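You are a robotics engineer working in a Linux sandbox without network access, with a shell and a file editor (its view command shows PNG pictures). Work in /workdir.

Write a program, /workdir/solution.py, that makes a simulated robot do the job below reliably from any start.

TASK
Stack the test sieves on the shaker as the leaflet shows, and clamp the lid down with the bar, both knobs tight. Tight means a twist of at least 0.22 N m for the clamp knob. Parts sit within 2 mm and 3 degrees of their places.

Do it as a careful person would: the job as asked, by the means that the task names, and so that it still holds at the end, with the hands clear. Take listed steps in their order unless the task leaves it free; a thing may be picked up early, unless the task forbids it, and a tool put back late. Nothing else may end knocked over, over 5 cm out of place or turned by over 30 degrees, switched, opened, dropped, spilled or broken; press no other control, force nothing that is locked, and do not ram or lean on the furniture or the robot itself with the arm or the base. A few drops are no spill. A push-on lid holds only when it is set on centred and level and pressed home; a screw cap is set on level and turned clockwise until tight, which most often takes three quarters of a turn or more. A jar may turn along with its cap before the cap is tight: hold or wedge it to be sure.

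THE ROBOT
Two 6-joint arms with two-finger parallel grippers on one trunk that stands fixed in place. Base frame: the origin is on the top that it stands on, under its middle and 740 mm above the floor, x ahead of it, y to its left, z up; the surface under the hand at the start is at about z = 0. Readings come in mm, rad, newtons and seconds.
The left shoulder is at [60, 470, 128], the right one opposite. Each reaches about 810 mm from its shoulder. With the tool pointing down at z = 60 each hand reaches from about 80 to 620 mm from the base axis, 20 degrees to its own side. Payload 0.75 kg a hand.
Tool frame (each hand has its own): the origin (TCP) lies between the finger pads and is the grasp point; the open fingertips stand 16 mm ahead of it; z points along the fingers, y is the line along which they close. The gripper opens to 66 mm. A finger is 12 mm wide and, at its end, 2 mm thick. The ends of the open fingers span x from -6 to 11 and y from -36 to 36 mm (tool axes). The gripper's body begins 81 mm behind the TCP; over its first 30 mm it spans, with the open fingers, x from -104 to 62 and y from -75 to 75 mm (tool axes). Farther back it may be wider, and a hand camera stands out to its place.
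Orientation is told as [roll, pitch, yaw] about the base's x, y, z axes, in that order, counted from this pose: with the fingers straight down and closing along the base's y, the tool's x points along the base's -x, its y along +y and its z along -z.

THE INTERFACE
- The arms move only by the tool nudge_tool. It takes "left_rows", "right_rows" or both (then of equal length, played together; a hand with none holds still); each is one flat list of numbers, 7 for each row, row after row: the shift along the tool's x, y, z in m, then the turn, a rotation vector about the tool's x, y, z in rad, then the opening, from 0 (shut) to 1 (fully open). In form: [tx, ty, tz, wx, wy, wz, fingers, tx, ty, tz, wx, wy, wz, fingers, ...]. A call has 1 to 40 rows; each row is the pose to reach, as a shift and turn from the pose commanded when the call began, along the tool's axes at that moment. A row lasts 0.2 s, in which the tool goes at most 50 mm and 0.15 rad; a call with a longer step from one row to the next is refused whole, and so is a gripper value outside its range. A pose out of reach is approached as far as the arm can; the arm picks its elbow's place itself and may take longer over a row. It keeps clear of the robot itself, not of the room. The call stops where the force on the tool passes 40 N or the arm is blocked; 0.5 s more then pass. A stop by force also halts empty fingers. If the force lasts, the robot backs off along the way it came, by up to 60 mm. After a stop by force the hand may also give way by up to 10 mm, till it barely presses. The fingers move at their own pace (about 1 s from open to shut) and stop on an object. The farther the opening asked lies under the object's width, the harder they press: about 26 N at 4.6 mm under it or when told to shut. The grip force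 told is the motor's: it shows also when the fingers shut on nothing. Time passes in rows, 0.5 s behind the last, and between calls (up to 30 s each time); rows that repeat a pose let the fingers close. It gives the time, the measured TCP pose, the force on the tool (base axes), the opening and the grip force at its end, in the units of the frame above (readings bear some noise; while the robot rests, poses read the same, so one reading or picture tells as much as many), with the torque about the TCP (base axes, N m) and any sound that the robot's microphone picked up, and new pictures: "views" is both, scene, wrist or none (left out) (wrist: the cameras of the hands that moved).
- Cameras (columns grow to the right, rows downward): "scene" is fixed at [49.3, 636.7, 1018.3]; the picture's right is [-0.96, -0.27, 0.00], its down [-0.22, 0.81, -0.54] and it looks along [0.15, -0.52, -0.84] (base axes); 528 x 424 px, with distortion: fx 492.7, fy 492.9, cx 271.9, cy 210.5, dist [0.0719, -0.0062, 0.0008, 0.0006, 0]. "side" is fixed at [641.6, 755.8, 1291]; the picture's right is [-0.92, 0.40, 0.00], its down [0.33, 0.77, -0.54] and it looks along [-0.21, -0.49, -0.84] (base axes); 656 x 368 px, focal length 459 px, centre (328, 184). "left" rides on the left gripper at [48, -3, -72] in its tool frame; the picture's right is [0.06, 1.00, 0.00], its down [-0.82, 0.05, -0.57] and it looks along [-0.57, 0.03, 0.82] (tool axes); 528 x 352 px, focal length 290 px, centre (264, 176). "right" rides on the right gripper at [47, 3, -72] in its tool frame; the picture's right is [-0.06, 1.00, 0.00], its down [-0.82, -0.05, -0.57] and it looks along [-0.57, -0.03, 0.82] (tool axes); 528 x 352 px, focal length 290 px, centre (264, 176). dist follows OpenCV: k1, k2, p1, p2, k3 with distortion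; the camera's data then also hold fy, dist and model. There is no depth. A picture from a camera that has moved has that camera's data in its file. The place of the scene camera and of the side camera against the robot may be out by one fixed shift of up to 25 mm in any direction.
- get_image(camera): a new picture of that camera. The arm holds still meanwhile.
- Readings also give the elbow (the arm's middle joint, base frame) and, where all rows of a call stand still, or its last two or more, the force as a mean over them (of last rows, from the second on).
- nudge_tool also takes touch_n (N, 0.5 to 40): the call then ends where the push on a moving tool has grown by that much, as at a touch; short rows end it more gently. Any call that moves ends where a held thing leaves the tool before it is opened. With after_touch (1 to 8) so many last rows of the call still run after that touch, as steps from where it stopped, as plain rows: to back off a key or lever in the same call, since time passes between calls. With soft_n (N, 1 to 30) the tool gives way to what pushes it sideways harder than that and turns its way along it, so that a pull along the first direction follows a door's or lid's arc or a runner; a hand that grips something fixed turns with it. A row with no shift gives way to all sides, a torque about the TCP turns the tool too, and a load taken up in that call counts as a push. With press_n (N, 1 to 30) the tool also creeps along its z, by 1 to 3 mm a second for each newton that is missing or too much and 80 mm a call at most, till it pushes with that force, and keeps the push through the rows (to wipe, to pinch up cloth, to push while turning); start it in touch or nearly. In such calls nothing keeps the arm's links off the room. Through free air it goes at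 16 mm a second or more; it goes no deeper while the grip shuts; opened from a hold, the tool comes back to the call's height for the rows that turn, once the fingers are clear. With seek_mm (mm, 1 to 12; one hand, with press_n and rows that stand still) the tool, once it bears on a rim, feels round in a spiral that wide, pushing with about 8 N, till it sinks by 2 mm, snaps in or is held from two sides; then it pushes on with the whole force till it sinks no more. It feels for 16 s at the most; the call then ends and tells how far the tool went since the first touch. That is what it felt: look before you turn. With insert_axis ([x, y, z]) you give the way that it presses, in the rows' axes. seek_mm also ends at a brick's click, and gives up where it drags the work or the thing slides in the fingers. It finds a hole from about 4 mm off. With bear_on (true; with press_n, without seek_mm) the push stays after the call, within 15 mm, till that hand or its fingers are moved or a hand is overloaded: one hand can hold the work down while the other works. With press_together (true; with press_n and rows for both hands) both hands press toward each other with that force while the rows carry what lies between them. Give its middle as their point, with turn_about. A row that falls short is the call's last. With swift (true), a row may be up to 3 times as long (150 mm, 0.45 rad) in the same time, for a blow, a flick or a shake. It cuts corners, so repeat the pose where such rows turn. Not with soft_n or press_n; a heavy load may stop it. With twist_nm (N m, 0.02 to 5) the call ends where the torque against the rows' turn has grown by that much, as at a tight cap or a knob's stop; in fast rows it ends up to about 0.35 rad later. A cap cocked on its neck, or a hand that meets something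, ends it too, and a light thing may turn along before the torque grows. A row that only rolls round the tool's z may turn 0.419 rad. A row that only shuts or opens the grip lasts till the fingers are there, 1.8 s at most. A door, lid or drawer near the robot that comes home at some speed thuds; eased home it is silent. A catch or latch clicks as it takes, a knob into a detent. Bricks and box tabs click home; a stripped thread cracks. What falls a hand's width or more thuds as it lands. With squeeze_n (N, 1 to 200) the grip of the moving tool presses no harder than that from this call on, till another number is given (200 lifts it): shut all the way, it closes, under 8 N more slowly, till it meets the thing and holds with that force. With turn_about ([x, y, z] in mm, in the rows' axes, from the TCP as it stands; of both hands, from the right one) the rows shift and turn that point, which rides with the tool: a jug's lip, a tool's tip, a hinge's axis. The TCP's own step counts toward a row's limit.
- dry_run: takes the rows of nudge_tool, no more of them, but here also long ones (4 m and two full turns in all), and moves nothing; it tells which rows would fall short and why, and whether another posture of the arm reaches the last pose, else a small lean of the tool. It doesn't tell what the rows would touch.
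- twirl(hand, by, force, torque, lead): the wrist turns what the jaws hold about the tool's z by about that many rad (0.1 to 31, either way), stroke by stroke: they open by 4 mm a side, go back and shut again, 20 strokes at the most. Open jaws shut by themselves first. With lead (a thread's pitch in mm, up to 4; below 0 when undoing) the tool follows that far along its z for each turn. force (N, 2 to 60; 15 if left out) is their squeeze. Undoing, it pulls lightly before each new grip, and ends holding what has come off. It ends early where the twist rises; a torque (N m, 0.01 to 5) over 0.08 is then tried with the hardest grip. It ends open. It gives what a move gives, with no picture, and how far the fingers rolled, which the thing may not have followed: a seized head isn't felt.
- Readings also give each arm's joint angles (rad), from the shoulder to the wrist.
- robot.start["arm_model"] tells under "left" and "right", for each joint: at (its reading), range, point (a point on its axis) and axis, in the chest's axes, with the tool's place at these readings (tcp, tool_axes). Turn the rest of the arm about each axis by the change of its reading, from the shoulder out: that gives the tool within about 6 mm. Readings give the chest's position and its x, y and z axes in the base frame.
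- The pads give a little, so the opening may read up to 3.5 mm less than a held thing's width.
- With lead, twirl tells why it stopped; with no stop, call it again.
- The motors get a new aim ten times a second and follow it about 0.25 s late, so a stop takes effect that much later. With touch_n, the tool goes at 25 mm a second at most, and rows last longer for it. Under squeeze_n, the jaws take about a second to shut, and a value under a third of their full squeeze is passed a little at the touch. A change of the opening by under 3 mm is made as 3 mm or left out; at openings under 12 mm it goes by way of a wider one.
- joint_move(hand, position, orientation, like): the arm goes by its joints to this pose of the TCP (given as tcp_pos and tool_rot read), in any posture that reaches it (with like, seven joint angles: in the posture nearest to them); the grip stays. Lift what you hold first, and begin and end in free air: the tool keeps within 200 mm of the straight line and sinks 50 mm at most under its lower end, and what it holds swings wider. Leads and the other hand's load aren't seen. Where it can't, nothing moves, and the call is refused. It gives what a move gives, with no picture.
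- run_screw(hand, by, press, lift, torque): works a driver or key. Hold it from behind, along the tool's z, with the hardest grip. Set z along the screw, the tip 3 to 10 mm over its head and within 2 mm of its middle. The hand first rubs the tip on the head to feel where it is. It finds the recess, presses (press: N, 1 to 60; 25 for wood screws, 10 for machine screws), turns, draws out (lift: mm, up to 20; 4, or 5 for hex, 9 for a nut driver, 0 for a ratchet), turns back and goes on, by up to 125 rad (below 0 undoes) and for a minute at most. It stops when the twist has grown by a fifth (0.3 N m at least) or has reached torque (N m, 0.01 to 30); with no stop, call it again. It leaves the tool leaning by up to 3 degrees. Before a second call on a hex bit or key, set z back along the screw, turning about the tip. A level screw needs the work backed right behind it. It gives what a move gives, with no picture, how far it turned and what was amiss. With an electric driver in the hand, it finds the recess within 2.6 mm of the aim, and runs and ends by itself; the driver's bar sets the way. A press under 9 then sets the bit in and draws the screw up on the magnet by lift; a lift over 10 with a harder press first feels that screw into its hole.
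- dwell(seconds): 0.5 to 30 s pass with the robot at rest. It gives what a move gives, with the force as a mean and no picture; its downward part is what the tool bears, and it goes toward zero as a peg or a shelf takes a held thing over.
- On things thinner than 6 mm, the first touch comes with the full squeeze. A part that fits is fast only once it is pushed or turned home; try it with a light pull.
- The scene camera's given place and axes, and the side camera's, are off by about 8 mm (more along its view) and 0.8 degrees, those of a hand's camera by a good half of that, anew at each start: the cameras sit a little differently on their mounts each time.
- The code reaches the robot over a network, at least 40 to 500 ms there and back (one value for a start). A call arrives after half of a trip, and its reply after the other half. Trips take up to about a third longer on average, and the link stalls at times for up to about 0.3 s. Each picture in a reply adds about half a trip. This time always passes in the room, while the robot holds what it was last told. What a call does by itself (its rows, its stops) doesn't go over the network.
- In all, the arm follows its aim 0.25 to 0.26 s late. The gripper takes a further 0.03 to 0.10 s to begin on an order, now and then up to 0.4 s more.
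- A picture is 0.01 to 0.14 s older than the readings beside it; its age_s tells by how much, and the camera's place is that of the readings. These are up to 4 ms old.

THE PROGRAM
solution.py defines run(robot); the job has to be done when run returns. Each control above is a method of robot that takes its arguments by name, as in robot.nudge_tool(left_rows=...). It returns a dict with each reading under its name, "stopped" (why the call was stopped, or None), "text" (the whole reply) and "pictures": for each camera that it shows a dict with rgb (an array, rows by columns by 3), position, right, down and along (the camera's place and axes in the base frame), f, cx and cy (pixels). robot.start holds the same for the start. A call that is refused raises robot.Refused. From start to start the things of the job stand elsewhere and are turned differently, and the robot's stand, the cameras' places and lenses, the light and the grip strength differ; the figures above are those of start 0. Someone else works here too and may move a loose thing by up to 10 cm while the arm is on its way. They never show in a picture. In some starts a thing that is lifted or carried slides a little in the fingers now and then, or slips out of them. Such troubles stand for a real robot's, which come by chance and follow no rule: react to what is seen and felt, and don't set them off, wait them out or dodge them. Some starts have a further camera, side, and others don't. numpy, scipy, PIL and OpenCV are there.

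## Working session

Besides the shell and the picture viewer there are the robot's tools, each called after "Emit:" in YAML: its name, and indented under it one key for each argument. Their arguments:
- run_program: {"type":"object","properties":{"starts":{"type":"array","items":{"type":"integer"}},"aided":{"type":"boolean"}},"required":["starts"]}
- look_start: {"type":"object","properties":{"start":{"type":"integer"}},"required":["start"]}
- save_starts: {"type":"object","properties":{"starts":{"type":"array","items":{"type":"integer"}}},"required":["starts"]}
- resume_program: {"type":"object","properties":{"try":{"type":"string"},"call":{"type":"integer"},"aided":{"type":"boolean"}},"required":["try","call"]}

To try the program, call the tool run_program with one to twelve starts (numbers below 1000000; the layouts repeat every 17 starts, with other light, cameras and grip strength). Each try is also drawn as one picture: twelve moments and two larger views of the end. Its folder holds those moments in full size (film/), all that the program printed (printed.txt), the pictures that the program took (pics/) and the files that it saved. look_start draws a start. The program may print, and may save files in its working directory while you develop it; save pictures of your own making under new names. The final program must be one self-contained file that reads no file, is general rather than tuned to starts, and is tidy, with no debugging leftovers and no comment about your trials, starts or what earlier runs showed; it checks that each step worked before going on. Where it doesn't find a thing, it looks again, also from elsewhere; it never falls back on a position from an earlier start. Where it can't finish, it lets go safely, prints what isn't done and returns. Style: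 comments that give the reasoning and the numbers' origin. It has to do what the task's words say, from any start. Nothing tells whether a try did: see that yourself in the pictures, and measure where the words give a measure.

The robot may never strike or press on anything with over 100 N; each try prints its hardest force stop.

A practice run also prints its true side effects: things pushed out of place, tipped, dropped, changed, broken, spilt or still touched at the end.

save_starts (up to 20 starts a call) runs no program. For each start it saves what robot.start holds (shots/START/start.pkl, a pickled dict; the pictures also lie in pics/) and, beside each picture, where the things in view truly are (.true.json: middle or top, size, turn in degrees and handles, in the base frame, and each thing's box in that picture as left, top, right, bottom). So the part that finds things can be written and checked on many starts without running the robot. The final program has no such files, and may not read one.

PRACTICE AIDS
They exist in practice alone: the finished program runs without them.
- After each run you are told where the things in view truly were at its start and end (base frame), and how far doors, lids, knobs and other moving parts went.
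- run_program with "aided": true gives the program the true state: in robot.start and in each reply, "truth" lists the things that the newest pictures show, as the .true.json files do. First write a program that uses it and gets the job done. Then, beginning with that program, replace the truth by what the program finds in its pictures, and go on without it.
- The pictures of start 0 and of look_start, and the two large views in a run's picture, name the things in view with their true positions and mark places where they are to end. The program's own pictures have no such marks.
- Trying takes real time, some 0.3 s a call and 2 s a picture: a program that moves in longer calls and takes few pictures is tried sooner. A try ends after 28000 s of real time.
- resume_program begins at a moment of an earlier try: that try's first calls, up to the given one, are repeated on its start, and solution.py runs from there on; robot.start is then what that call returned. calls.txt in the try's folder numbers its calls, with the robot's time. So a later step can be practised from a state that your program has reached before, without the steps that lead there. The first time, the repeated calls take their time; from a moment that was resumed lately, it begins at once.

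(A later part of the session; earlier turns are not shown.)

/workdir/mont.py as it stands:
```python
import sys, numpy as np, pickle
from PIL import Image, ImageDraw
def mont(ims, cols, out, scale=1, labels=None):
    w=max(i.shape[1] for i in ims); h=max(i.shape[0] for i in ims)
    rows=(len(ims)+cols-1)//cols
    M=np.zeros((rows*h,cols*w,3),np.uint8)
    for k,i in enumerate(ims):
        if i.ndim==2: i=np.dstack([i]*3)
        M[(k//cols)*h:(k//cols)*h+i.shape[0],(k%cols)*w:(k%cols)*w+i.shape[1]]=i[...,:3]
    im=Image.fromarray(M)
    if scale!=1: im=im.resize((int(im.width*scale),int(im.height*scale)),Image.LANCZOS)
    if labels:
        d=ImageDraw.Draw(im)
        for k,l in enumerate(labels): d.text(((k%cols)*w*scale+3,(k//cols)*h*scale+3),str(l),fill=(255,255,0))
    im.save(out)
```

View /workdir/tmp/a.png

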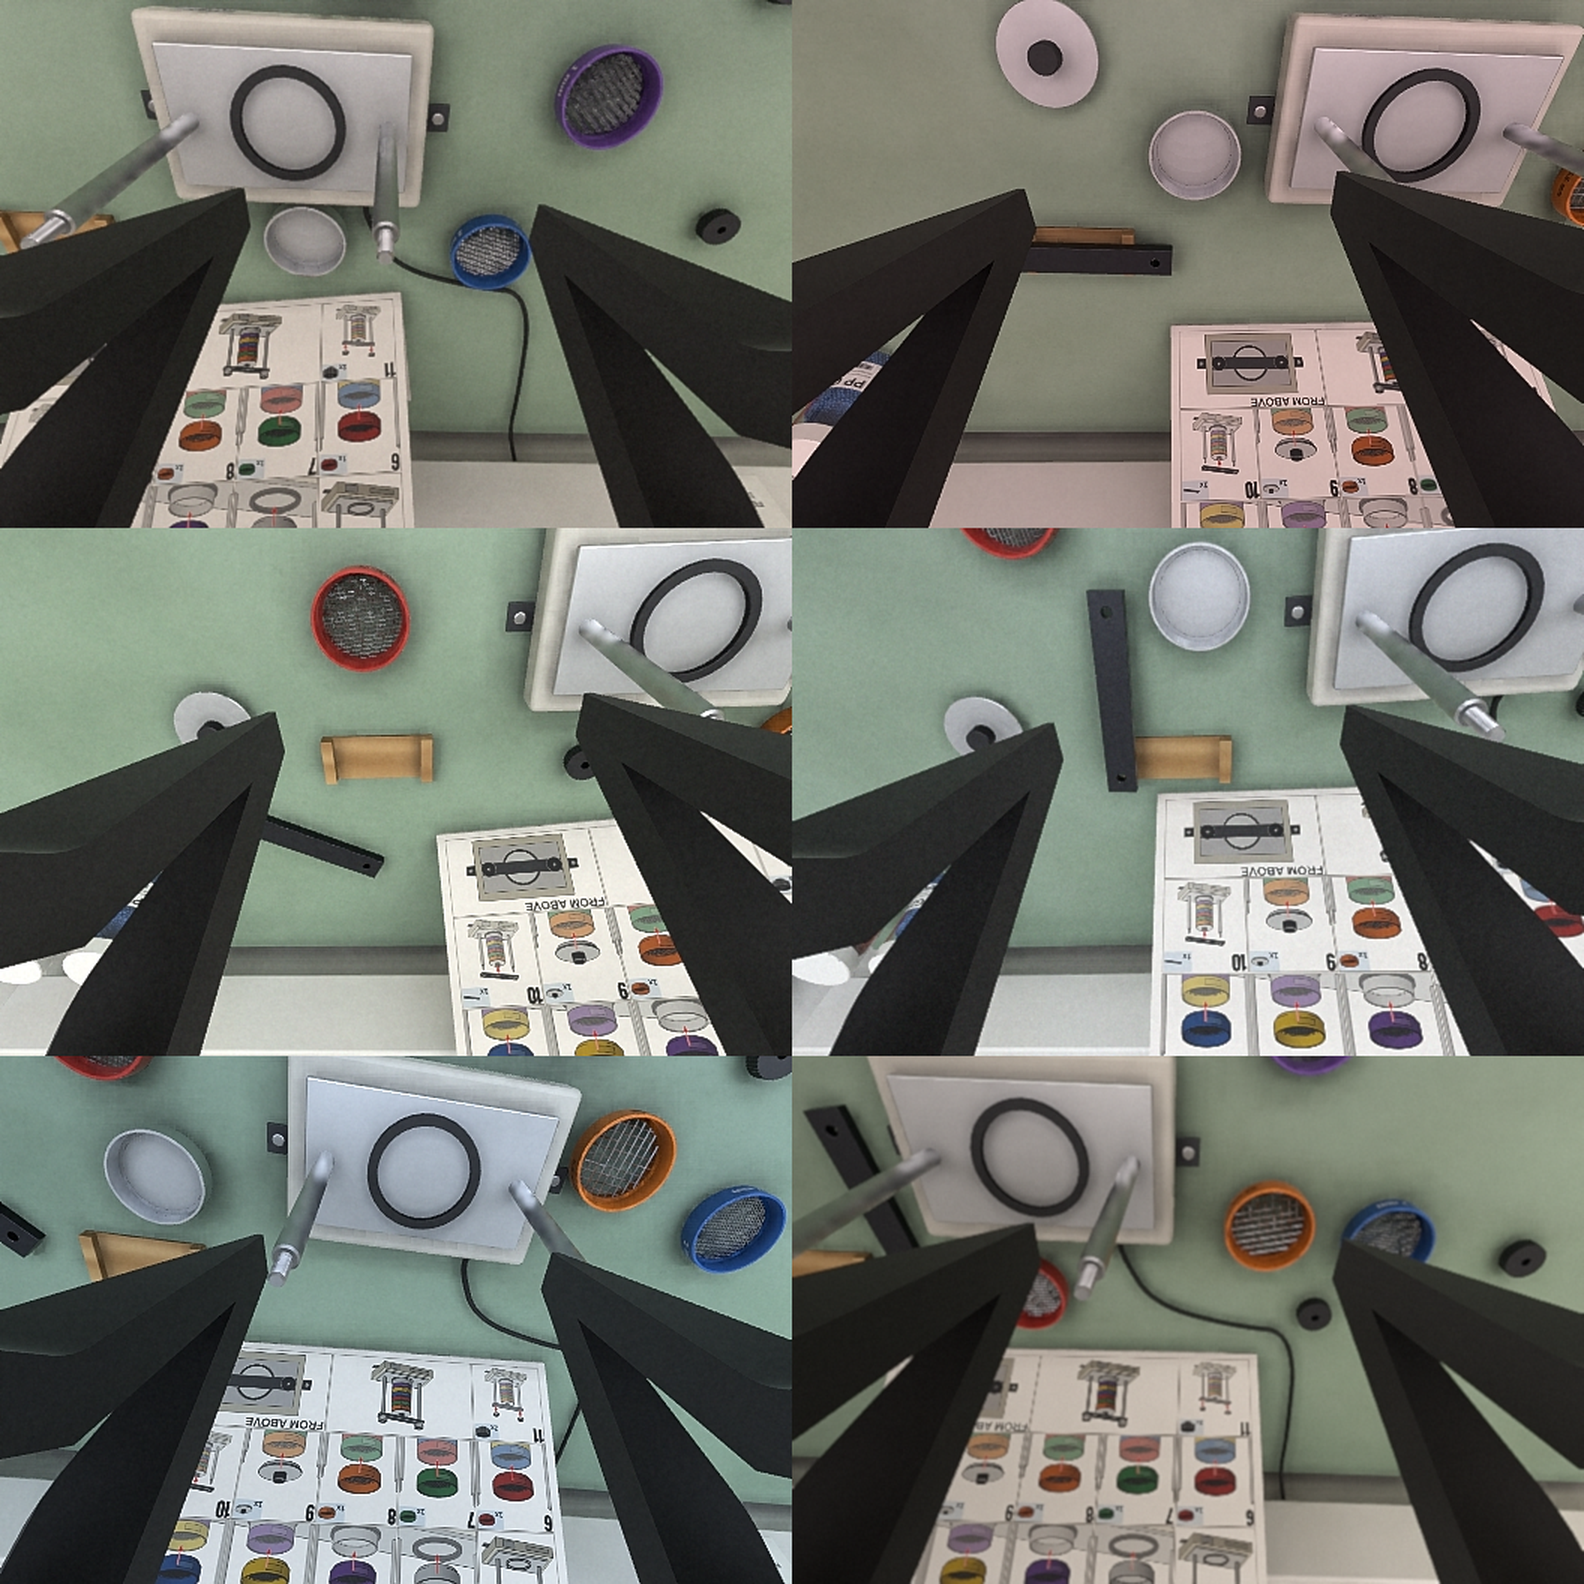

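```bash
cd /workdir; mkdir -p dev; cat > dev/x0.py <<'E'
import numpy as np, pickle, os, time
from scipy.spatial.transform import Rotation as Rot
R0=np.diag([-1.,1,-1])
def rpy2R(r): return Rot.from_euler('xyz',r).as_matrix()@R0
def R2rpy(R): return Rot.from_matrix(R@R0).as_euler('xyz')
def rv(R): return Rot.from_matrix(R).as_rotvec()
def ex(w): return Rot.from_rotvec(w).as_matrix()
np.set_printoptions(precision=3,suppress=True,linewidth=200)
class X:
    def __init__(s,robot):
        s.r=robot; s.last=robot.start; s.log=[('start',{},robot.start)]
        s.cmd={h:s.pose(h) for h in ('left','right')}
        s.g={h:min(1,s.last[h+'_width']/66) for h in ('left','right')}
    def pose(s,h): return np.array(s.last[h+'_tcp_pos'],float),rpy2R(s.last[h+'_tool_rot'])
    def call(s,name,tag='',**k):
        o=getattr(s.r,name)(**k)
        s.log.append((name+':'+tag,k,o))
        if 'left_tcp_pos' in o: s.last=o
        return o
    def go(s,h,p,R,g=None,step=30,hold=2,views='none',tag='',**k):
        p0,Rc=s.cmd[h]; p=np.array(p,float)
        if g is not None: s.g[h]=g
        d=Rc.T@(p-p0); w=rv(Rc.T@R)
        n=int(max(1,np.ceil(np.linalg.norm(d)/step),np.ceil(np.linalg.norm(w)/0.12)))
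        rows=[]
        for i in list(range(1,n+1))+[n]*hold:
            rows+=list(d*i/n/1000)+list(w*i/n)+[s.g[h]]
        if views!='none': k['views']=views
        o=s.call('nudge_tool',tag,**{h+'_rows':[float(v) for v in rows]},**k)
        s.cmd[h]=(p,R)
        q,Q=s.pose(h)
        print(tag,h,'t',o['time_s'],'cmd',p,'err',q-p,'rot',np.degrees(rv(Q@R.T)),'F',o[h+'_force'],'T',o[h+'_ft_torque'],'w',o[h+'_width'],o['stopped'])
        return o
    def save(s):
        pickle.dump(s.log,open('log.pkl','wb'))
def P(r=0,p=0,y=0): return rpy2R(np.radians([r,p,y]))
E
cat dev/x0.py - > solution.py <<'E'
def run(robot):
    x=X(robot)
    print(os.getcwd())
    try:
        h='right'
        o=x.go(h,[285,-211,321],P(),views='wrist',tag='same')
        print(o['text'])
        x.go('left',[300,400,330],P(0,0,0),views='wrist',tag='L')
        x.go(h,[250,-100,330],P(),views='wrist',tag='a')
        x.go(h,[220,0,330],P(),views='wrist',tag='b')
        x.go(h,[380,-30,330],P(0,-35,0),views='wrist',tag='leaf')
        x.go(h,[400,-30,300],P(0,-25,0),views='wrist',tag='leaf2')
        x.go(h,[220,0,330],P(),views='wrist',tag='b2')
        x.go(h,[300,-80,330],P(0,0,60),views='wrist',tag='c')
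        x.go(h,[300,-80,330],P(0,0,90),views='wrist',tag='d')
        x.go(h,[200,-206,300],P(0,0,0),views='wrist',tag='e')
        x.go(h,[200,-206,150],P(0,0,0),views='wrist',tag='f')
        x.go(h,[220,-206,80],P(0,0,0),views='wrist',tag='pan')
        x.go(h,[420,-215,100],P(0,0,0),views='wrist',tag='bar')
        x.go(h,[430,-384,80],P(0,0,0),views='wrist',tag='lid')
        h='left'
        x.go(h,[310,388,150],P(0,0,0),views='wrist',tag='green')
        x.go(h,[320,388,70],P(0,0,0),views='wrist',tag='green2')
        x.go(h,[280,215,70],P(0,0,0),views='wrist',tag='knob')
        x.go(h,[280,215,70],P(0,0,0),g=0,hold=6,views='both',tag='shut')
        x.go(h,[280,215,70],P(0,0,0),g=0.3,hold=6,views='wrist',tag='third')
        for i in range(1,9):
            x.go(h,[280+i,215,70],P(0,0,0),tag='dx')
        for i in range(1,9):
            x.go(h,[288,215+i,70],P(0,0,0),tag='dy')
        for i in range(1,9):
            x.go(h,[288,223,70+i],P(0,0,0),tag='dz')
        for i in range(1,9):
            x.go(h,[288,223-i,78],P(0,0,0),tag='-dy')
        print(x.last['text'])
    finally:
        x.save()
E
```

```text
(no output)
```

Emit:
run_program:
  starts: [0]
  aided: true

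```text
start 0: the program ran to its end; ended at 86 s after 51 calls; force stops 0; side effects: none; picture: runs/003_start0/film.png
truly, at the start (base frame, mm): sieve pan middle [235.0, -206.0, 14.0], turned 29.0 degrees; test sieve middle [119.0, 222.0, 14.0], turned -82.0 degrees; test sieve middle [91.0, -292.0, 14.0], turned -44.0 degrees; test sieve middle [502.0, 436.0, 14.0], turned 64.0 degrees; test sieve middle [120.0, -78.0, 14.0], turned 91.0 degrees; test sieve middle [331.0, 388.0, 14.0], turned 166.0 degrees; test sieve middle [486.0, -55.0, 14.0], turned -175.0 degrees; sieve lid middle [444.0, -384.0, 13.0], turned -140.0 degrees; clamp bar middle [428.0, -215.0, 20.0], turned -105.0 degrees; clamp knob middle [460.0, 38.0, 10.0], turned 22.0 degrees; clamp knob middle [288.0, 201.0, 10.0], turned -38.0 degrees; bar rest middle [428.0, -215.0, 7.0], turned -105.0 degrees
truly, at the end (base frame, mm): sieve pan middle [235.0, -206.0, 14.0], turned 29.0 degrees; test sieve middle [119.0, 222.0, 14.0], turned -82.0 degrees; test sieve middle [91.0, -292.0, 14.0], turned -44.0 degrees; test sieve middle [502.0, 436.0, 14.0], turned 64.0 degrees; test sieve middle [120.0, -78.0, 14.0], turned 91.0 degrees; test sieve middle [331.0, 388.0, 14.0], turned 166.0 degrees; test sieve middle [486.0, -55.0, 14.0], turned -175.0 degrees; sieve lid middle [444.0, -384.0, 13.0], turned -140.0 degrees; clamp bar middle [428.0, -215.0, 20.0], turned -105.0 degrees; clamp knob middle [460.0, 38.0, 10.0], turned 22.0 degrees; clamp knob middle [288.0, 201.0, 10.0], turned -38.0 degrees; bar rest middle [428.0, -215.0, 7.0], turned -105.0 degrees; sealed pellet jar middle [658.0, -540.0, 63.0], turned -85.0 degrees; sealed pellet jar middle [638.0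, -640.0, 63.0], turned -84.0 degrees; leaflet middle [662.0, 28.0, 133.0], turned -93.0 degrees
2, -4.8] T [-0.29, -0.23, 0.07] w 20.0 None
dz left t 71.7 cmd [288. 223.  75.] err [ 0.   2.  -7.8] rot [1.203 0.402 0.11 ] F [1.8, -2.7, -5.3] T [-0.26, -0.22, 0.03] w 20.0 None
dz left t 73.0 cmd [288. 223.  76.] err [-0.4  2.5 -8.5] rot [1.317 0.517 0.109] F [1.9, -1.9, -6.7] T [-0.3, -0.25, 0.0] w 20.0 None
dz left t 74.3 cmd [288. 223.  77.] err [-0.5  2.4 -9.3] rot [1.317 0.517 0.109] F [2.9, -3.3, -6.0] T [-0.31, -0.23, 0.01] w 20.0 None
dz left t 75.6 cmd [288. 223.  78.] err [-0.8  2.9 -9.9] rot [1.375 0.574 0.108] F [2.0, -3.0, -7.4] T [-0.28, -0.26, 0.01] w 20.0 None
-dy left t 77.0 cmd [288. 222.  78.] err [-0.7  3.4 -9.3] rot [1.375 0.574 0.108] F [-0.2, 1.4, -6.3] T [-0.23, -0.2, 0.04] w 20.0 None
-dy left t 78.3 cmd [288. 221.  78.] err [-0.5  4.2 -8.9] rot [1.317 0.517 0.109] F [-1.7, 2.2, -6.7] T [-0.27, -0.25, -0.05] w 20.0 None
-dy left t 79.6 cmd [288. 220.  78.] err [-0.8  3.8 -8. ] rot [1.317 0.517 0.109] F [-1.2, 3.6, -6.7] T [-0.28, -0.28, -0.01] w 20.0 None
-dy left t 80.9 cmd [288. 219.  78.] err [-0.7  3.5 -7. ] rot [1.203 0.288 0.112] F [-1.7, 3.3, -6.3] T [-0.3, -0.27, -0.03] w 20.0 None
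-dy left t 82.2 cmd [288. 218.  78.] err [-0.4  4.1 -6.5] rot [1.088 0.288 0.112] F [-3.1, 4.4, -6.2] T [-0.3, -0.26, 0.03] w 20.0 None
-dy left t 83.6 cmd [288. 217.  78.] err [-0.7  3.6 -5.7] rot [0.974 0.173 0.113] F [-3.9, 6.0, -4.7] T [-0.21, -0.15, 0.02] w 20.0 None
-dy left t 84.9 cmd [288. 216.  78.] err [-0.5  3.9 -5. ] rot [0.917 0.116 0.114] F [-4.3, 5.9, -3.6] T [-0.17, -0.14, -0.02] w 20.0 None
-dy left t 86.2 cmd [288. 215.  78.] err [-0.2  2.8 -3.8] rot [0.688 0.001 0.115] F [-5.3, 6.5, -3.8] T [-0.29, -0.26, -0.01] w 20.0 None
time_s: 86.2
left_tcp_pos: [287.8, 217.8, 74.2]
left_tool_rot: [0.012, 0.0, 0.002]
left_force: [-5.3, 6.5, -3.8]
left_mean force: [-5.39, 6.99, -3.9]
left_ft_torque: [-0.29, -0.26, -0.01]
left_width: 20.0
left_grasp_force: 0.1
left_joint angles: [0.841, 0.072, 0.0, 2.018, -0.01, 1.061, 0.846]
left_elbow: [113.9, 409.9, 422.8]
right_tcp_pos: [446.0, -437.4, 73.2]
right_tool_rot: [0.012, 0.014, -0.003]
right_force: [2.2, -0.2, -1.1]
right_mean force: [2.08, 0.34, -1.18]
right_ft_torque: [0.0, -0.02, -0.02]
right_width: 66.1
right_grasp_force: 0.0
right_joint angles: [0.077, 0.215, 0.0, 1.824, 0.014, 1.115, 0.073]
right_elbow: [182.0, -460.9, 407.8]
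left joints allow a turn about the tool's z of: [3.84, -2.094]
chest position: [0.1, 0.0, 127.9]
chest axes: [[1.0, 0.0, 0.0], [0.0, 1.0, 0.0], [0.0, 0.0, 1.0]]
```

```bash
cd /workdir; ls runs/003_start0 runs/003_start0/pics | head -70 | tr '\n' ' '; head -62 runs/003_start0/printed.txt | cut -c1-200
```

```text
runs/003_start0: calls.txt film film.png log.pkl pics printed.txt solution.py  runs/003_start0/pics: 000_left.json 000_left.png 000_right.json 000_right.png 000_scene.json 000_scene.png 000_side.json 000_side.png 001_right.json 001_right.png 002_left.json 002_left.png 003_right.json 003_right.png 005_right.json 005_right.png 006_right.json 006_right.png 007_right.json 007_right.png 009_right.json 009_right.png 010_right.json 010_right.png 012_right.json 012_right.png 013_right.json 013_right.png 015_right.json 015_right.png 016_right.json 016_right.png 017_right.json 017_right.png 019_right.json 019_right.png 020_left.json 020_left.png 022_left.json 022_left.png 023_left.json 023_left.png 024_left.json 024_left.png 024_scene.json 024_scene.png 025_left.json 025_left.png /workdir/runs/003_start0
same right t 1.2 cmd [ 285. -211.  321.] err [ 0.5  0.3 -0.4] rot [-0.286  0.286  0.001] F [3.0, 5.0, 5.8] T [-0.34, 0.21, -0.05] w 66.1 None
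time_s: 1.2
left_tcp_pos: [300.4, 469.6, 325.8]
left_tool_rot: [0.002, 0.007, 0.002]
left_force: [-1.0, 1.3, -0.6]
left_mean force: [-0.47, 1.32, -1.62]
left_ft_torque: [-0.12, -0.26, -0.04]
left_width: 66.1
left_grasp_force: 0.0
left_joint angles: [0.003, -0.335, 0.0, 1.585, -0.002, 1.901, 0.003]
left_elbow: [16.9, 469.9, 430.8]
right_tcp_pos: [285.5, -210.7, 320.6]
right_tool_rot: [-0.005, 0.005, 0.0]
right_force: [3.0, 5.0, 5.8]
right_mean force: [2.75, 4.54, 4.97]
right_ft_torque: [-0.34, 0.21, -0.05]
right_width: 66.1
right_grasp_force: 0.0
right_joint angles: [0.855, 0.002, 0.0, 1.257, 0.0, 1.89, 0.853]
right_elbow: [99.0, -424.9, 427.8]
right joints allow a turn about the tool's z of: [2.094, -3.84]
chest position: [0.1, 0.0, 127.9]
chest axes: [[1.0, 0.0, 0.0], [0.0, 1.0, 0.0], [0.0, 0.0, 1.0]]
L left t 3.1 cmd [300. 400. 330.] err [-2.   0.6 -0.7] rot [ 0.115  0.114 -0.115] F [-8.0, 3.9, -9.8] T [0.01, 0.07, -0.06] w 66.1 None
a right t 5.1 cmd [ 250. -100.  330.] err [-0.1 -1.3  1. ] rot [0.    0.    0.115] F [-8.9, -18.2, -17.8] T [0.34, -0.12, 0.06] w 66.1 None
b right t 6.3 cmd [220.   0. 330.] err [ 16.6 -57.5   0.5] rot [-0.115 -0.286 -0.   ] F [-5.8, -17.6, -13.5] T [-0.07, 0.05, 0.06] w 66.1 None
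leaf right t 8.7 cmd [380. -30. 330.] err [ 16.8 -49.7 -14.7] rot [-1.332  1.011  0.18 ] F [9.5, 19.7, 10.2] T [-0.18, 0.28, -0.14] w 66.1 None
leaf2 right t 10.3 cmd [400. -30. 300.] err [ 14.  -56.2   0. ] rot [ 0.104 -0.21  -0.066] F [-15.0, -20.4, -15.3] T [0.21, -0.28, 0.03] w 66.1 None
b2 right t 12.9 cmd [220.   0. 330.] err [ 16.1 -56.    0.4] rot [ 0.229 -0.401  0.001] F [-6.8, -16.8, -13.7] T [0.32, -0.22, -0.04] w 66.1 None
c right t 16.0 cmd [300. -80. 330.] err [ 18.1 -50.9  -9.6] rot [-1.1    0.501  0.104] F [13.7, 19.4, 15.6] T [-0.26, 0.27, -0.04] w 66.1 None
d right t 18.2 cmd [300. -80. 330.] err [ 19.5 -52.   -9.5] rot [-1.03   0.405 -0.393] F [8.3, 9.8, 4.9] T [0.1, 0.02, 0.0] w 66.1 None
e right t 22.2 cmd [ 200. -206.  300.] err [ 18.4 -54.3  -3.2] rot [-0.401  0.114  0.115] F [6.8, 8.6, 7.6] T [-0.36, 0.13, 0.0] w 66.1 None
f right t 24.4 cmd [ 200. -206.  150.] err [ 17.4 -54.6   3.5] rot [ 0.574 -0.686  0.233] F [0.5, 2.7, 6.6] T [-0.38, 0.16, 0.02] w 66.1 None
pan right t 26.3 cmd [ 220. -206.   80.] err [ 17.6 -53.3   2.7] rot [ 0.573 -0.745  0.004] F [1.7, 1.9, 7.1] T [-0.3, 0.16, 0.01] w 66.1 None
bar right t 28.9 cmd [ 420. -215.  100.] err [ 15.2 -54.2  -0.3] rot [0.286 0.    0.   ] F [-14.3, -6.5, -3.4] T [0.1, -0.36, -0.02] w 66.1 None
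lid right t 31.3 cmd [ 430. -384.   80.] err [ 16.4 -52.5 -10.9] rot [ 0.516  1.432 -0.006] F [14.0, 1.7, -1.0] T [-0.09, 0.34, -0.01] w 66.1 None
green left t 33.9 cmd [310. 388. 150.] err [1.5 1.1 4.2] rot [-0.115 -0.516 -0.115] F [1.4, -0.5, 6.3] T [0.08, 0.37, -0.01] w 66.1 None
green2 left t 35.7 cmd [320. 388.  70.] err [ 2.  -0.6  4.3] rot [-0.115 -0.516 -0.115] F [0.6, -1.0, 6.4] T [0.04, 0.37, 0.05] w 66.1 None
knob left t 38.2 cmd [280. 215.  70.] err [ 0.5  3.4 -0.4] rot [ 0.286 -0.229 -0.114] F [-7.7, 9.6, -2.2] T [-0.35, -0.19, 0.04] w 66.1 None
shut left t 41.2 cmd [280. 215.  70.] err [ 0.6  3.1 -0.5] rot [ 0.287 -0.401  0.116] F [-3.1, 5.2, -0.9] T [-0.26, -0.08, 0.02] w 0.0 None
third left t 43.7 cmd [280. 215.  70.] err [ 0.5  2.6 -0.4] rot [ 0.287 -0.286  0.115] F [-5.3, 5.7, 0.1] T [-0.08, -0.2, -0.04] w 20.0 None
dx left t 45.1 cmd [281. 215.  70.] err [-0.2  2.4 -0.8] rot [ 0.287 -0.172  0.115] F [-6.3, 7.1, -0.8] T [-0.18, -0.26, 0.0] w 20.0 None
dx left t 46.4 cmd [282. 215.  70.] err [-0.4  2.7 -0.6] rot [ 0.401 -0.286  0.001] F [-8.2, 7.5, -2.0] T [-0.24, -0.06, 0.03] w 20.0 None
dx left t 47.7 cmd [283. 215.  70.] err [-1.1  2.6 -1.2] rot [ 0.516 -0.229  0.001] F [-6.9, 8.5, -0.2] T [-0.15, 0.04, 0.04] w 20.0 None
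dx left t 49.2 cmd [284. 215.  70.] err [-1.1  2.7 -1.3] rot [ 0.401 -0.229  0.001] F [-7.7, 7.2, -1.0] T [-0.13, -0.02, 0.1] w 20.0 None
dx left t 50.5 cmd [285. 215.  70.] err [-1.8  2.5 -1.1] rot [ 0.401 -0.229  0.115] F [-7.5, 6.2, 0.0] T [-0.15, -0.05, 0.02] w 20.0 None
dx left t 51.8 cmd [286. 215.  70.] err [-1.5  1.7 -0.8] rot [ 0.401 -0.286  0.001] F [-9.0, 7.3, -0.7] T [-0.29, -0.18, 0.05] w 20.0 None
dx left t 53.2 cmd [287. 215.  70.] err [-1.7  1.6 -0.7] rot [ 0.286 -0.286  0.001] F [-9.1, 7.7, -1.6] T [-0.34, -0.19, 0.04] w 20.0 None
dx left t 54.5 cmd [288. 215.  70.] err [-1.3  1.4 -0.8] rot [ 0.286 -0.286  0.001] F [-8.1, 7.7, -1.5] T [-0.33, -0.25, 0.05] w 20.0 None
dy left t 55.9 cmd [288. 216.  70.] err [-0.9  0.5 -0.7] rot [ 0.287 -0.286  0.115] F [-6.2, 5.8, -1.2] T [-0.28, -0.17, 0.08] w 20.0 None
dy left t 57.2 cmd [288. 217.  70.] err [-0.3 -0.1 -0.7] rot [ 0.287 -0.286  0.115] F [-1.8, 1.4, 1.1] T [-0.02, 0.04, 0.06] w 20.0 None
dy left t 58.5 cmd [288. 218.  70.] err [ 0.6 -0.1 -0.7] rot [ 0.401 -0.286  0.116] F [0.8, -0.8, 3.1] T [0.04, 0.14, 0.06] w 20.0 None
dy left t 59.8 cmd [288. 219.  70.] err [ 0.8 -0.7 -0.9] rot [ 0.401 -0.286  0.116] F [1.4, -2.4, 0.2] T [-0.09, -0.04, 0.09] w 20.0 None
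dy left t 61.1 cmd [288. 220.  70.] err [ 1.1 -0.7 -1.4] rot [ 0.516 -0.229  0.116] F [3.8, -5.5, 2.3] T [0.01, 0.04, 0.08] w 20.0 None
dy left t 62.5 cmd [288. 221.  70.] err [ 1.2 -0.2 -2.3] rot [ 0.63  -0.114  0.115] F [4.5, -5.5, 2.9] T [0.12, 0.19, 0.03] w 20.0 None
dy left t 63.8 cmd [288. 222.  70.] err [ 1.1 -0.3 -2.7] rot [0.688 0.001 0.115] F [4.0, -6.1, 1.9] T [0.14, 0.18, 0.0] w 20.0 None
dy left t 65.1 cmd [288. 223.  70.] err [ 1.4 -0.6 -2.8] rot [0.688 0.001 0.115] F [3.9, -5.4, 0.5] T [0.0, 0.1, 0.09] w 20.0 None
dz left t 66.4 cmd [288. 223.  71.] err [ 1.2 -0.3 -4. ] rot [0.688 0.001 0.115] F [5.0, -6.6, -0.7] T [-0.1, -0.03, 0.07] w 20.0 None
dz left t 67.7 cmd [288. 223.  72.] err [ 1.1  0.  -5.2] rot [0.802 0.001 0.115] F [4.8, -7.8, -2.0] T [-0.23, -0.19, 0.03] w 20.0 None
dz left t 69.0 cmd [288. 223.  73.] err [ 0.6  0.7 -6. ] rot [0.917 0.23  0.113] F [2.5, -5.1, -2.6] T [-0.28, -0.26, 0.04] w 20.0 None
dz left t 70.4 cmd [288. 223.  74.] err [ 0.2  1.1 -7. ] rot [ 0.974  0.286 -0.002] F [2.1, -5.2, -4.8] T [-0.29, -0.23, 0.07] w 20.0 None
```

```bash
cd /workdir; cat runs/003_start0/calls.txt | head -8 | cut -c1-200; python3 -c "
from mont import *
L=pickle.load(open('runs/003_start0/log.pkl','rb'))
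print([l for l in L[4][2]['text'].split('\n') if not l.startswith('left')]); print(list(L[4][2]))
ims=[];lab=[]
for n,k,o in L:
    if any(n.endswith(':'+t) for t in ('b','leaf','leaf2','d','bar','green2','knob','shut','third')):
        c='left' if 'left_rows' in k else 'right'
        ims.append(o['pictures'][c]['rgb']);lab.append(n)
mont(ims,3,'tmp/a.png',labels=lab)
"
```

```text
1 1.2 s nudge_tool
2 3.1 s nudge_tool
3 5.1 s nudge_tool
4 6.3 s nudge_tool
5 8.7 s nudge_tool
6 10.3 s nudge_tool
7 12.9 s nudge_tool
8 16.0 s nudge_tool
['time_s: 6.3', 'right_tcp_pos: [236.6, -57.5, 330.5]', 'right_tool_rot: [-0.002, -0.005, 0.0]', 'right_force: [-5.8, -17.6, -13.5]', 'right_ft_torque: [-0.07, 0.05, 0.06]', 'right_width: 66.1', 'right_grasp_force: 0.0', 'right_joint angles: [1.168, 0.539, 0.0, 0.408, -0.005, 2.194, 1.164]', 'right_elbow: [140.0, -281.1, 355.0]', 'right hand out of reach, approached as far as the arm can: row 2 (row 2: joint 5 at its end (1 is at the shoulder); short by 6.0 mm and 0.0 rad)', "right joints allow a turn about the tool's z of: [1.745, -4.189]", 'chest position: [0.1, 0.0, 127.9]', 'chest axes: [[1.0, 0.0, 0.0], [0.0, 1.0, 0.0], [0.0, 0.0, 1.0]]']
['stopped', 'text', 'time_s', 'left_tcp_pos', 'left_tool_rot', 'left_force', 'left_ft_torque', 'left_width', 'left_grasp_force', 'left_joint angles', 'left_elbow', 'right_tcp_pos', 'right_tool_rot', 'right_force', 'right_ft_torque', 'right_width', 'right_grasp_force', 'right_joint angles', 'right_elbow', 'right hand out of reach, approached as far as the arm can', "right joints allow a turn about the tool's z of", 'chest position', 'chest axes', 'truth', 'pictures']
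```

View /workdir/tmp/a.png

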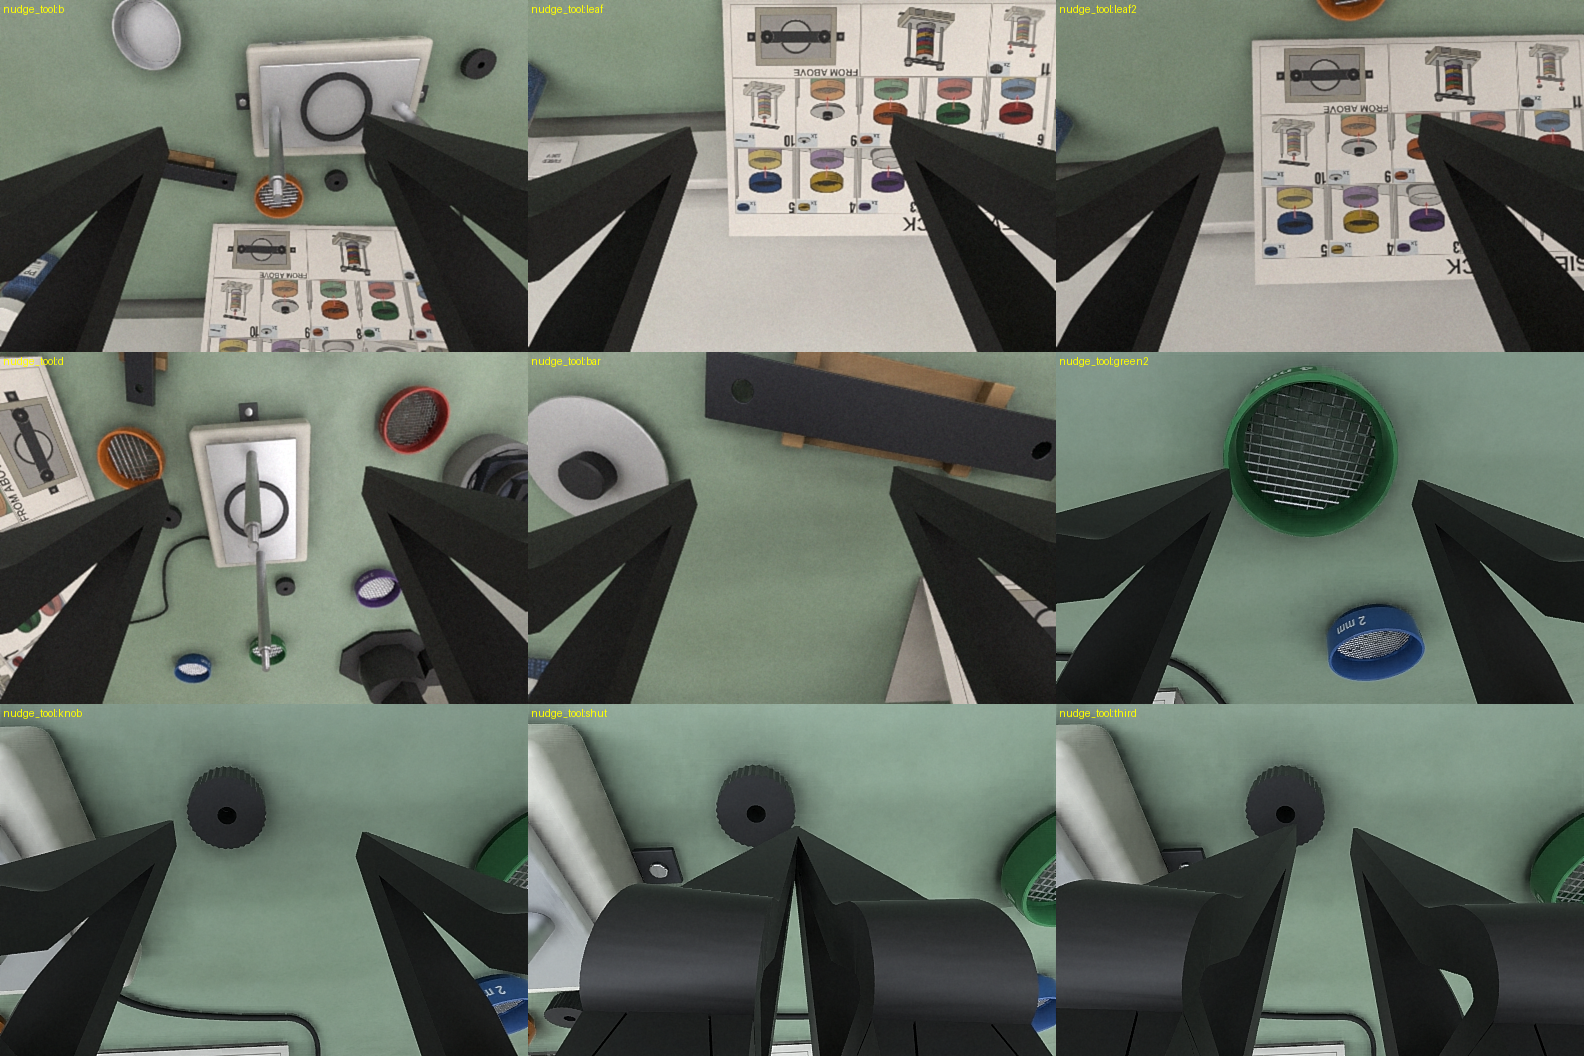

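```bash
cd /workdir; cat > dev/kin.py <<'E'
import numpy as np
from scipy.spatial.transform import Rotation as Rot
R0=np.diag([-1.,1,-1])
def rpy2R(r): return Rot.from_euler('xyz',r).as_matrix()@R0
def R2rpy(R): return Rot.from_matrix(R@R0).as_euler('xyz')
def rv(R): return Rot.from_matrix(R).as_rotvec()
def ex(w): return Rot.from_rotvec(w).as_matrix()
def Rz(a): c,s=np.cos(a),np.sin(a); return np.array([[c,-s,0],[s,c,0],[0,0,1.]])
def Ry(a): c,s=np.cos(a),np.sin(a); return np.array([[c,0,s],[0,1.,0],[-s,0,c]])
def Rx(a): c,s=np.cos(a),np.sin(a); return np.array([[1.,0,0],[0,c,-s],[0,s,c]])
SG={'left':-1,'right':1}
LO=np.array([-3.054,-1.815,0.035,-3.054,-1.8326,-3.054]); HI=np.array([3.054,1.2217,3.1067,3.054,2.199,3.054])
def fk(h,q):
    s=SG[h]; p=np.array([60,-470*s,128.])
    R=Rz(s*q[0])@Ry(q[1]); p=p+R@[59.55,0,300]
    R=R@Ry(q[2]); p=p+R@[0,0,300.]
    R=R@Rz(s*q[3])@Ry(q[4]); p=p+R@[0,0,199.74]
    return p,R@Rz(s*q[5])
def ik(h,p,R):
    s=SG[h]; w=p-R[:,2]*199.74-[60,-470*s,128.]
    a=np.arctan2(w[1],w[0]); r=np.hypot(w[0],w[1]); d=np.hypot(r,w[2])
    L1=np.hypot(59.55,300); off=np.arctan2(59.55,300)
    c=(d*d-L1*L1-300**2)/(2*L1*300)
    if abs(c)>1: return None
    e=np.arccos(c)
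    q2=np.arctan2(r,w[2])-np.arctan2(300*np.sin(e),L1+300*np.cos(e))-off
    q3=e+off
    M=(Rz(a)@Ry(q2+q3)).T@R
    return np.array([s*a,q2,q3,s*np.arctan2(M[1,2],M[0,2]),np.arccos(np.clip(M[2,2],-1,1)),s*np.arctan2(M[2,1],-M[2,0])])
def q6(o,h): return np.array(o[h+'_joint angles'])[[0,1,3,4,5,6]]
np.set_printoptions(precision=3,suppress=True,linewidth=200)
E
python3 -c "
import sys; sys.path.insert(0,'dev')
from kin import *
import pickle
L=pickle.load(open('runs/003_start0/log.pkl','rb'))
for n,k,o in L[:20:2]:
    h='left' if 'left_rows' in k else 'right'
    p,R=fk(h,q6(o,h)); P=np.array(o[h+'_tcp_pos']); Q=rpy2R(o[h+'_tool_rot'])
    print(n,h,p-P,rv(R@Q.T),ik(h,P,Q)-q6(o,h))
    pc=o['pictures'][h]; C=np.array([pc['right'],pc['down'],pc['along']]).T
    print('      ',Q.T@(pc['position']-P),(Q.T@C).T.ravel())
for i in range(0,17,4):
  o=pickle.load(open(f'shots/{i}/start.pkl','rb'))
  for h in ('left','right'):
    P=np.array(o[h+'_tcp_pos']); Q=rpy2R(o[h+'_tool_rot'])
    pc=o['pictures'][h]; C=np.array([pc['right'],pc['down'],pc['along']]).T
    print(i,h,Q.T@(pc['position']-P),(Q.T@C).T.ravel())
print(L[3][2]['truth'][:1])
"
```

```text
start right [ 0.017  0.227 -0.416] [-0.002  0.     0.001] [-0.001 -0.001 -0.     0.001 -0.     0.001]
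       [ 47.218   2.529 -70.54 ] [-0.06   0.998  0.001 -0.817 -0.049 -0.575 -0.574 -0.035  0.818]
nudge_tool:L left [-0.08   0.347 -0.087] [ 0.001  0.001 -0.   ] [ 0.001  0.    -0.     0.001 -0.001  0.001]
       [ 47.438  -2.95  -72.111] [ 0.06   0.998  0.001 -0.817  0.049 -0.575 -0.574  0.034  0.818]
nudge_tool:b right [ 0.036 -0.021 -0.101] [0.001 0.001 0.001] [ 0.001  0.002 -0.004 -0.002  0.003  0.001]
       [ 47.148   1.859 -70.54 ] [-0.06   0.998 -0.    -0.817 -0.049 -0.575 -0.574 -0.034  0.818]
nudge_tool:leaf2 right [ 0.156 -0.291  0.122] [ 0.001  0.002 -0.   ] [ 0.001 -0.     0.001 -0.002 -0.001  0.001]
       [ 47.527   1.995 -70.672] [-0.06   0.998 -0.001 -0.817 -0.049 -0.574 -0.573 -0.034  0.819]
nudge_tool:c right [ 0.042 -0.15  -0.46 ] [-0.001  0.001 -0.   ] [ 0.    -0.    -0.001 -0.    -0.     0.   ]
       [ 48.17    2.204 -70.409] [-0.06   0.998 -0.    -0.817 -0.049 -0.575 -0.574 -0.034  0.819]
nudge_tool:e right [-0.349 -0.069  0.177] [-0.001  0.    -0.001] [-0.001  0.     0.     0.    -0.001 -0.002]
       [ 47.536   2.299 -70.823] [-0.06   0.998  0.001 -0.817 -0.049 -0.575 -0.574 -0.035  0.818]
nudge_tool:pan right [ 0.138 -0.126  0.496] [0.002 0.001 0.001] [ 0.002  0.001  0.001 -0.002 -0.001  0.004]
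       [ 46.982   1.609 -70.904] [-0.059  0.998 -0.001 -0.818 -0.049 -0.574 -0.573 -0.033  0.819]
nudge_tool:lid right [-0.358 -0.387 -0.291] [-0.     0.002 -0.   ] [ 0.001 -0.001 -0.     0.    -0.001  0.   ]
       [ 46.878   1.935 -70.536] [-0.06   0.998  0.    -0.817 -0.049 -0.574 -0.573 -0.034  0.819]
nudge_tool:green2 left [-0.267  0.2   -0.177] [0.    0.003 0.001] [ 0.001 -0.001  0.    -0.001 -0.002  0.   ]
       [ 47.147  -3.24  -72.121] [ 0.06   0.998  0.    -0.817  0.049 -0.574 -0.573  0.034  0.819]
nudge_tool:shut left [-0.384  0.009  0.027] [0.001 0.002 0.   ] [-0.    -0.     0.001 -0.001 -0.002 -0.   ]
       [ 47.104  -3.245 -72.049] [ 0.061  0.998 -0.001 -0.817  0.049 -0.574 -0.573  0.036  0.819]
0 left [ 47.119  -3.069 -72.078] [ 0.059  0.998  0.001 -0.817  0.048 -0.574 -0.573  0.033  0.819]
0 right [ 47.218   2.529 -70.54 ] [-0.06   0.998  0.001 -0.817 -0.049 -0.575 -0.574 -0.035  0.818]
4 left [ 48.01   -3.061 -71.772] [ 0.06   0.998 -0.001 -0.818  0.049 -0.574 -0.573  0.035  0.819]
4 right [ 48.606   2.93  -70.32 ] [-0.058  0.998  0.001 -0.818 -0.047 -0.574 -0.573 -0.034  0.819]
8 left [ 47.801  -2.639 -72.062] [ 0.061  0.998 -0.    -0.817  0.049 -0.575 -0.574  0.035  0.818]
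8 right [ 48.086   3.661 -70.501] [-0.06   0.998 -0.001 -0.816 -0.05  -0.575 -0.574 -0.033  0.818]
12 left [ 47.406  -3.335 -72.115] [ 0.06   0.998  0.001 -0.817  0.05  -0.575 -0.574  0.034  0.818]
12 right [ 47.893   1.853 -70.581] [-0.058  0.998  0.    -0.817 -0.048 -0.574 -0.573 -0.034  0.819]
16 left [ 47.299  -2.989 -72.093] [ 0.061  0.998 -0.001 -0.817  0.049 -0.575 -0.574  0.036  0.818]
16 right [ 46.702   2.203 -70.571] [-0.06   0.998  0.    -0.818 -0.049 -0.574 -0.573 -0.034  0.819]
[{'name': 'sieve pan', 'centre': [235.0, -206.0, 14.0], 'size': [81.0, 81.0, 27.0], 'yaw': 29.0, 'tilt': 0, 'foot_top_z': [0.0, 27.0]}]
```

```bash
cd /workdir; cat dev/kin.py - > dev/x0.py <<'E'
import pickle, os, time
class X:
    def __init__(s,robot):
        s.r=robot; s.last=robot.start; s.log=[('start',{},robot.start)]
        s.cmd={h:s.pose(h) for h in ('left','right')}
        s.g={h:min(1,s.last[h+'_width']/66) for h in ('left','right')}
    def pose(s,h): return np.array(s.last[h+'_tcp_pos'],float),rpy2R(s.last[h+'_tool_rot'])
    def call(s,name,tag='',**k):
        o=getattr(s.r,name)(**k)
        s.log.append((name+':'+tag,dict(k,cmd=dict(s.cmd)),o))
        if 'left_tcp_pos' in o: s.last=o
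        return o
    def pic(s,c,tag=''): return s.call('get_image',tag,camera=c)
    def go(s,h,p,R,g=None,step=30,hold=2,views='none',tag='',**k):
        p0,Rc=s.cmd[h]; p=np.array(p,float)
        q=ik(h,p,R)
        if q is None or (q<LO).any() or (q>HI).any():
            print(tag,'UNREACH',p,q); return
        if g is not None: s.g[h]=g
        d=Rc.T@(p-p0); w=rv(Rc.T@R)
        n=int(max(1,np.ceil(np.linalg.norm(d)/step),np.ceil(np.linalg.norm(w)/0.12)))
        rows=[]
        for i in list(range(1,n+1))+[n]*hold:
            rows+=list(d*i/n/1000)+list(w*i/n)+[s.g[h]]
        if views!='none': k['views']=views
        s.cmd[h]=(p,R)
        o=s.call('nudge_tool',tag,**{h+'_rows':[float(v) for v in rows]},**k)
        q,Q=s.pose(h)
        odd=[(a,b) for a,b in o.items() if 'reach' in a or 'sound' in a]
        print(tag,h,'t',o['time_s'],'cmd',p,'err',q-p,'rot',np.degrees(rv(Q@R.T)),'F',o[h+'_force'],'w',o[h+'_width'],o[h+'_grasp_force'],o['stopped'],odd)
        if odd or o['stopped']: s.cmd[h]=(q,Q)
        return o
    def look(s,h,t,d,yaw,pitch,up=12,**k):
        R=P(0,pitch,yaw); a=np.radians(35-up)
        return s.go(h,np.array(t)-R@(np.array([-np.sin(a),0,np.cos(a)])*d+[47.5,0,-71]),R,views='wrist',**k)
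    def save(s):
        pickle.dump(s.log,open('log.pkl','wb'))
def P(r=0,p=0,y=0): return rpy2R(np.radians([r,p,y]))
E
cat dev/x0.py - > solution.py <<'E'
def run(robot):
    x=X(robot)
    try:
        h='left'
        x.go('right',[300,-400,330],P())
        S=[310,30,60]
        x.look(h,S,340,-20,0,tag='s')
        x.look(h,S,340,-60,0,tag='s')
        x.look(h,S,340,-90,0,tag='s')
        x.look(h,[310,30,120],330,-50,-25,tag='s')
        x.look(h,[310,30,130],330,-60,-45,up=0,tag='s')
        x.look(h,[310,30,130],300,-85,-40,up=0,tag='s')
        x.go(h,[280,250,300],P(0,0,-40))
        x.look(h,[310,105,230],130,-60,-20,up=5,tag='post')
        x.look(h,[310,105,230],150,-60,-45,up=0,tag='post')
        x.go(h,[280,300,300],P(0,0,-40))
        x.look(h,[331,388,14],150,0,0,tag='green')
        x.look(h,[331,388,14],150,-45,0,tag='green')
        x.look(h,[331,388,14],150,-90,-30,up=5,tag='green')
        x.look(h,[502,436,14],170,20,-40,up=0,tag='blue')
        x.look(h,[288,201,14],150,-70,-35,up=0,tag='knob')
        x.go(h,[300,400,200],P(0,0,0))
        h='right'
        x.look(h,S,340,30,0,tag='s')
        x.look(h,S,340,70,0,tag='s')
        x.look(h,[310,30,120],330,60,-25,tag='s')
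        x.look(h,[310,30,130],330,50,-45,up=0,tag='s')
        x.look(h,[310,30,130],300,90,-40,up=0,tag='s')
        x.look(h,[235,-206,14],150,0,0,tag='pan')
        x.look(h,[235,-206,14],150,60,-35,up=0,tag='pan')
        x.look(h,[444,-384,14],150,10,-35,up=0,tag='lid')
        x.look(h,[444,-384,14],150,10,0,tag='lid')
        x.look(h,[428,-215,20],190,-15,0,tag='bar')
        x.look(h,[428,-215,20],200,30,-30,up=0,tag='bar')
        x.go(h,[300,-300,200],P(0,0,0))
    finally:
        x.save()
E
```

```text
(no output)
```

Emit:
run_program:
  starts: [0]
  aided: true

```text
start 0: the program ran to its end; ended at 77 s after 28 calls; force stops 0; side effects: none; picture: runs/004_start0/film.png
truly, at the start (base frame, mm): sieve pan middle [235.0, -206.0, 14.0], turned 29.0 degrees; test sieve middle [119.0, 222.0, 14.0], turned -82.0 degrees; test sieve middle [91.0, -292.0, 14.0], turned -44.0 degrees; test sieve middle [502.0, 436.0, 14.0], turned 64.0 degrees; test sieve middle [120.0, -78.0, 14.0], turned 91.0 degrees; test sieve middle [331.0, 388.0, 14.0], turned 166.0 degrees; test sieve middle [486.0, -55.0, 14.0], turned -175.0 degrees; sieve lid middle [444.0, -384.0, 13.0], turned -140.0 degrees; clamp bar middle [428.0, -215.0, 20.0], turned -105.0 degrees; clamp knob middle [460.0, 38.0, 10.0], turned 22.0 degrees; clamp knob middle [288.0, 201.0, 10.0], turned -38.0 degrees; bar rest middle [428.0, -215.0, 7.0], turned -105.0 degrees
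truly, at the end (base frame, mm): sieve pan middle [235.0, -206.0, 14.0], turned 29.0 degrees; test sieve middle [119.0, 222.0, 14.0], turned -82.0 degrees; test sieve middle [91.0, -292.0, 14.0], turned -44.0 degrees; test sieve middle [502.0, 436.0, 14.0], turned 64.0 degrees; test sieve middle [120.0, -78.0, 14.0], turned 91.0 degrees; test sieve middle [438.0, 368.0, 14.0], turned -143.0 degrees; test sieve middle [486.0, -55.0, 14.0], turned -175.0 degrees; sieve lid middle [444.0, -384.0, 13.0], turned -140.0 degrees; clamp bar middle [428.0, -215.0, 20.0], turned -105.0 degrees; clamp knob middle [460.0, 38.0, 10.0], turned 22.0 degrees; clamp knob middle [288.0, 201.0, 10.0], turned -38.0 degrees; bar rest middle [428.0, -215.0, 7.0], turned -105.0 degrees
ot [ 0.    -0.405  0.024] F [1.9, 1.2, 3.5] w 66.1 0.0 None []
green left t 36.0 cmd [331.    441.268  51.262] err [-0.9   -1.168  1.038] rot [ 0.206 -0.1   -0.126] F [-6.0, -3.1, 0.1] w 66.1 0.1 None []
blue left t 39.6 cmd [424.774 407.892  34.142] err [-22.674   9.808  10.758] rot [  1.81    1.333 -31.876] F [-1.3, 5.2, 4.2] w 65.9 0.1 None [('left hand out of reach, approached as far as the arm can', "row 13 (row 13: the arm can't take that pose from this posture; short by 6.0 mm and 0.105 rad)")]
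knob left t 42.7 cmd [267.027 258.622  34.388] err [-5.527  3.378 -3.888] rot [0.751 1.084 0.096] F [-8.4, 4.7, 1.8] w 66.1 0.1 None []
 left t 46.4 cmd [300. 400. 200.] err [-2.9 -2.  -4.5] rot [ 0.408  1.201 -0.634] F [-9.0, 1.0, -7.0] w 66.1 0.1 None []
s UNREACH [236.086 -12.674 301.972] None
s right t 49.9 cmd [280.809 -50.201 301.972] err [ 1.091 -0.299  1.728] rot [-0.099 -0.269 -0.271] F [-5.5, -13.0, -8.2] w 66.1 0.1 None []
s right t 52.0 cmd [ 223.909 -119.114  296.54 ] err [ 1.591  2.514 -5.44 ] rot [-1.173 -0.048 -0.01 ] F [7.1, 12.4, 8.4] w 66.1 0.0 None []
s right t 53.4 cmd [ 154.963 -154.766  170.687] err [32.437 18.866 54.413] rot [-8.591  5.408  4.389] F [3.4, 11.6, 4.7] w 66.1 0.1 None [('right hand out of reach, approached as far as the arm can', "row 3 (row 3: the arm would meet the robot's body; short by 9.0 mm and 0.017 rad)")]
s right t 55.9 cmd [ 310.    -177.753  183.789] err [-3.2   -2.747  2.111] rot [ 1.196 -0.217 -0.175] F [-10.9, -4.6, -3.7] w 66.1 0.0 None []
pan right t 60.1 cmd [ 223.89  -206.      81.076] err [ 0.71  -1.9    2.724] rot [ 1.319 -0.628  0.179] F [-5.1, -10.0, -3.5] w 66.1 0.1 None []
pan right t 63.3 cmd [ 204.34  -259.105   34.388] err [1.56  3.705 1.912] rot [ 0.918 -0.258  0.384] F [2.9, 9.5, 0.5] w 66.1 0.0 None []
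lid right t 66.4 cmd [ 383.611 -394.648   34.388] err [-4.411  2.648 -2.288] rot [ 2.968 -0.501  0.91 ] F [-10.1, -2.1, 1.1] w 66.1 0.0 None []
lid right t 68.8 cmd [ 433.059 -385.929   81.076] err [-2.859  2.129 -0.476] rot [ 1.517 -0.019  0.317] F [-14.2, -3.3, -2.6] w 66.1 0.0 None []
bar right t 71.4 cmd [ 402.172 -208.079  123.896] err [-0.872 -2.521  3.804] rot [ 1.347 -0.065 -0.015] F [-12.1, -10.1, -3.4] w 66.1 0.1 None []
bar right t 74.3 cmd [ 337.392 -267.313   66.786] err [ 0.108  2.413 -1.986] rot [ 0.631  0.598 -0.007] F [9.5, 8.5, -2.4] w 66.1 0.1 None []
 right t 76.9 cmd [ 300. -300.  200.] err [-1.9 -2.3  1.2] rot [ 1.319 -0.28   0.576] F [-9.2, -4.7, -7.5] w 66.1 0.1 None []
```

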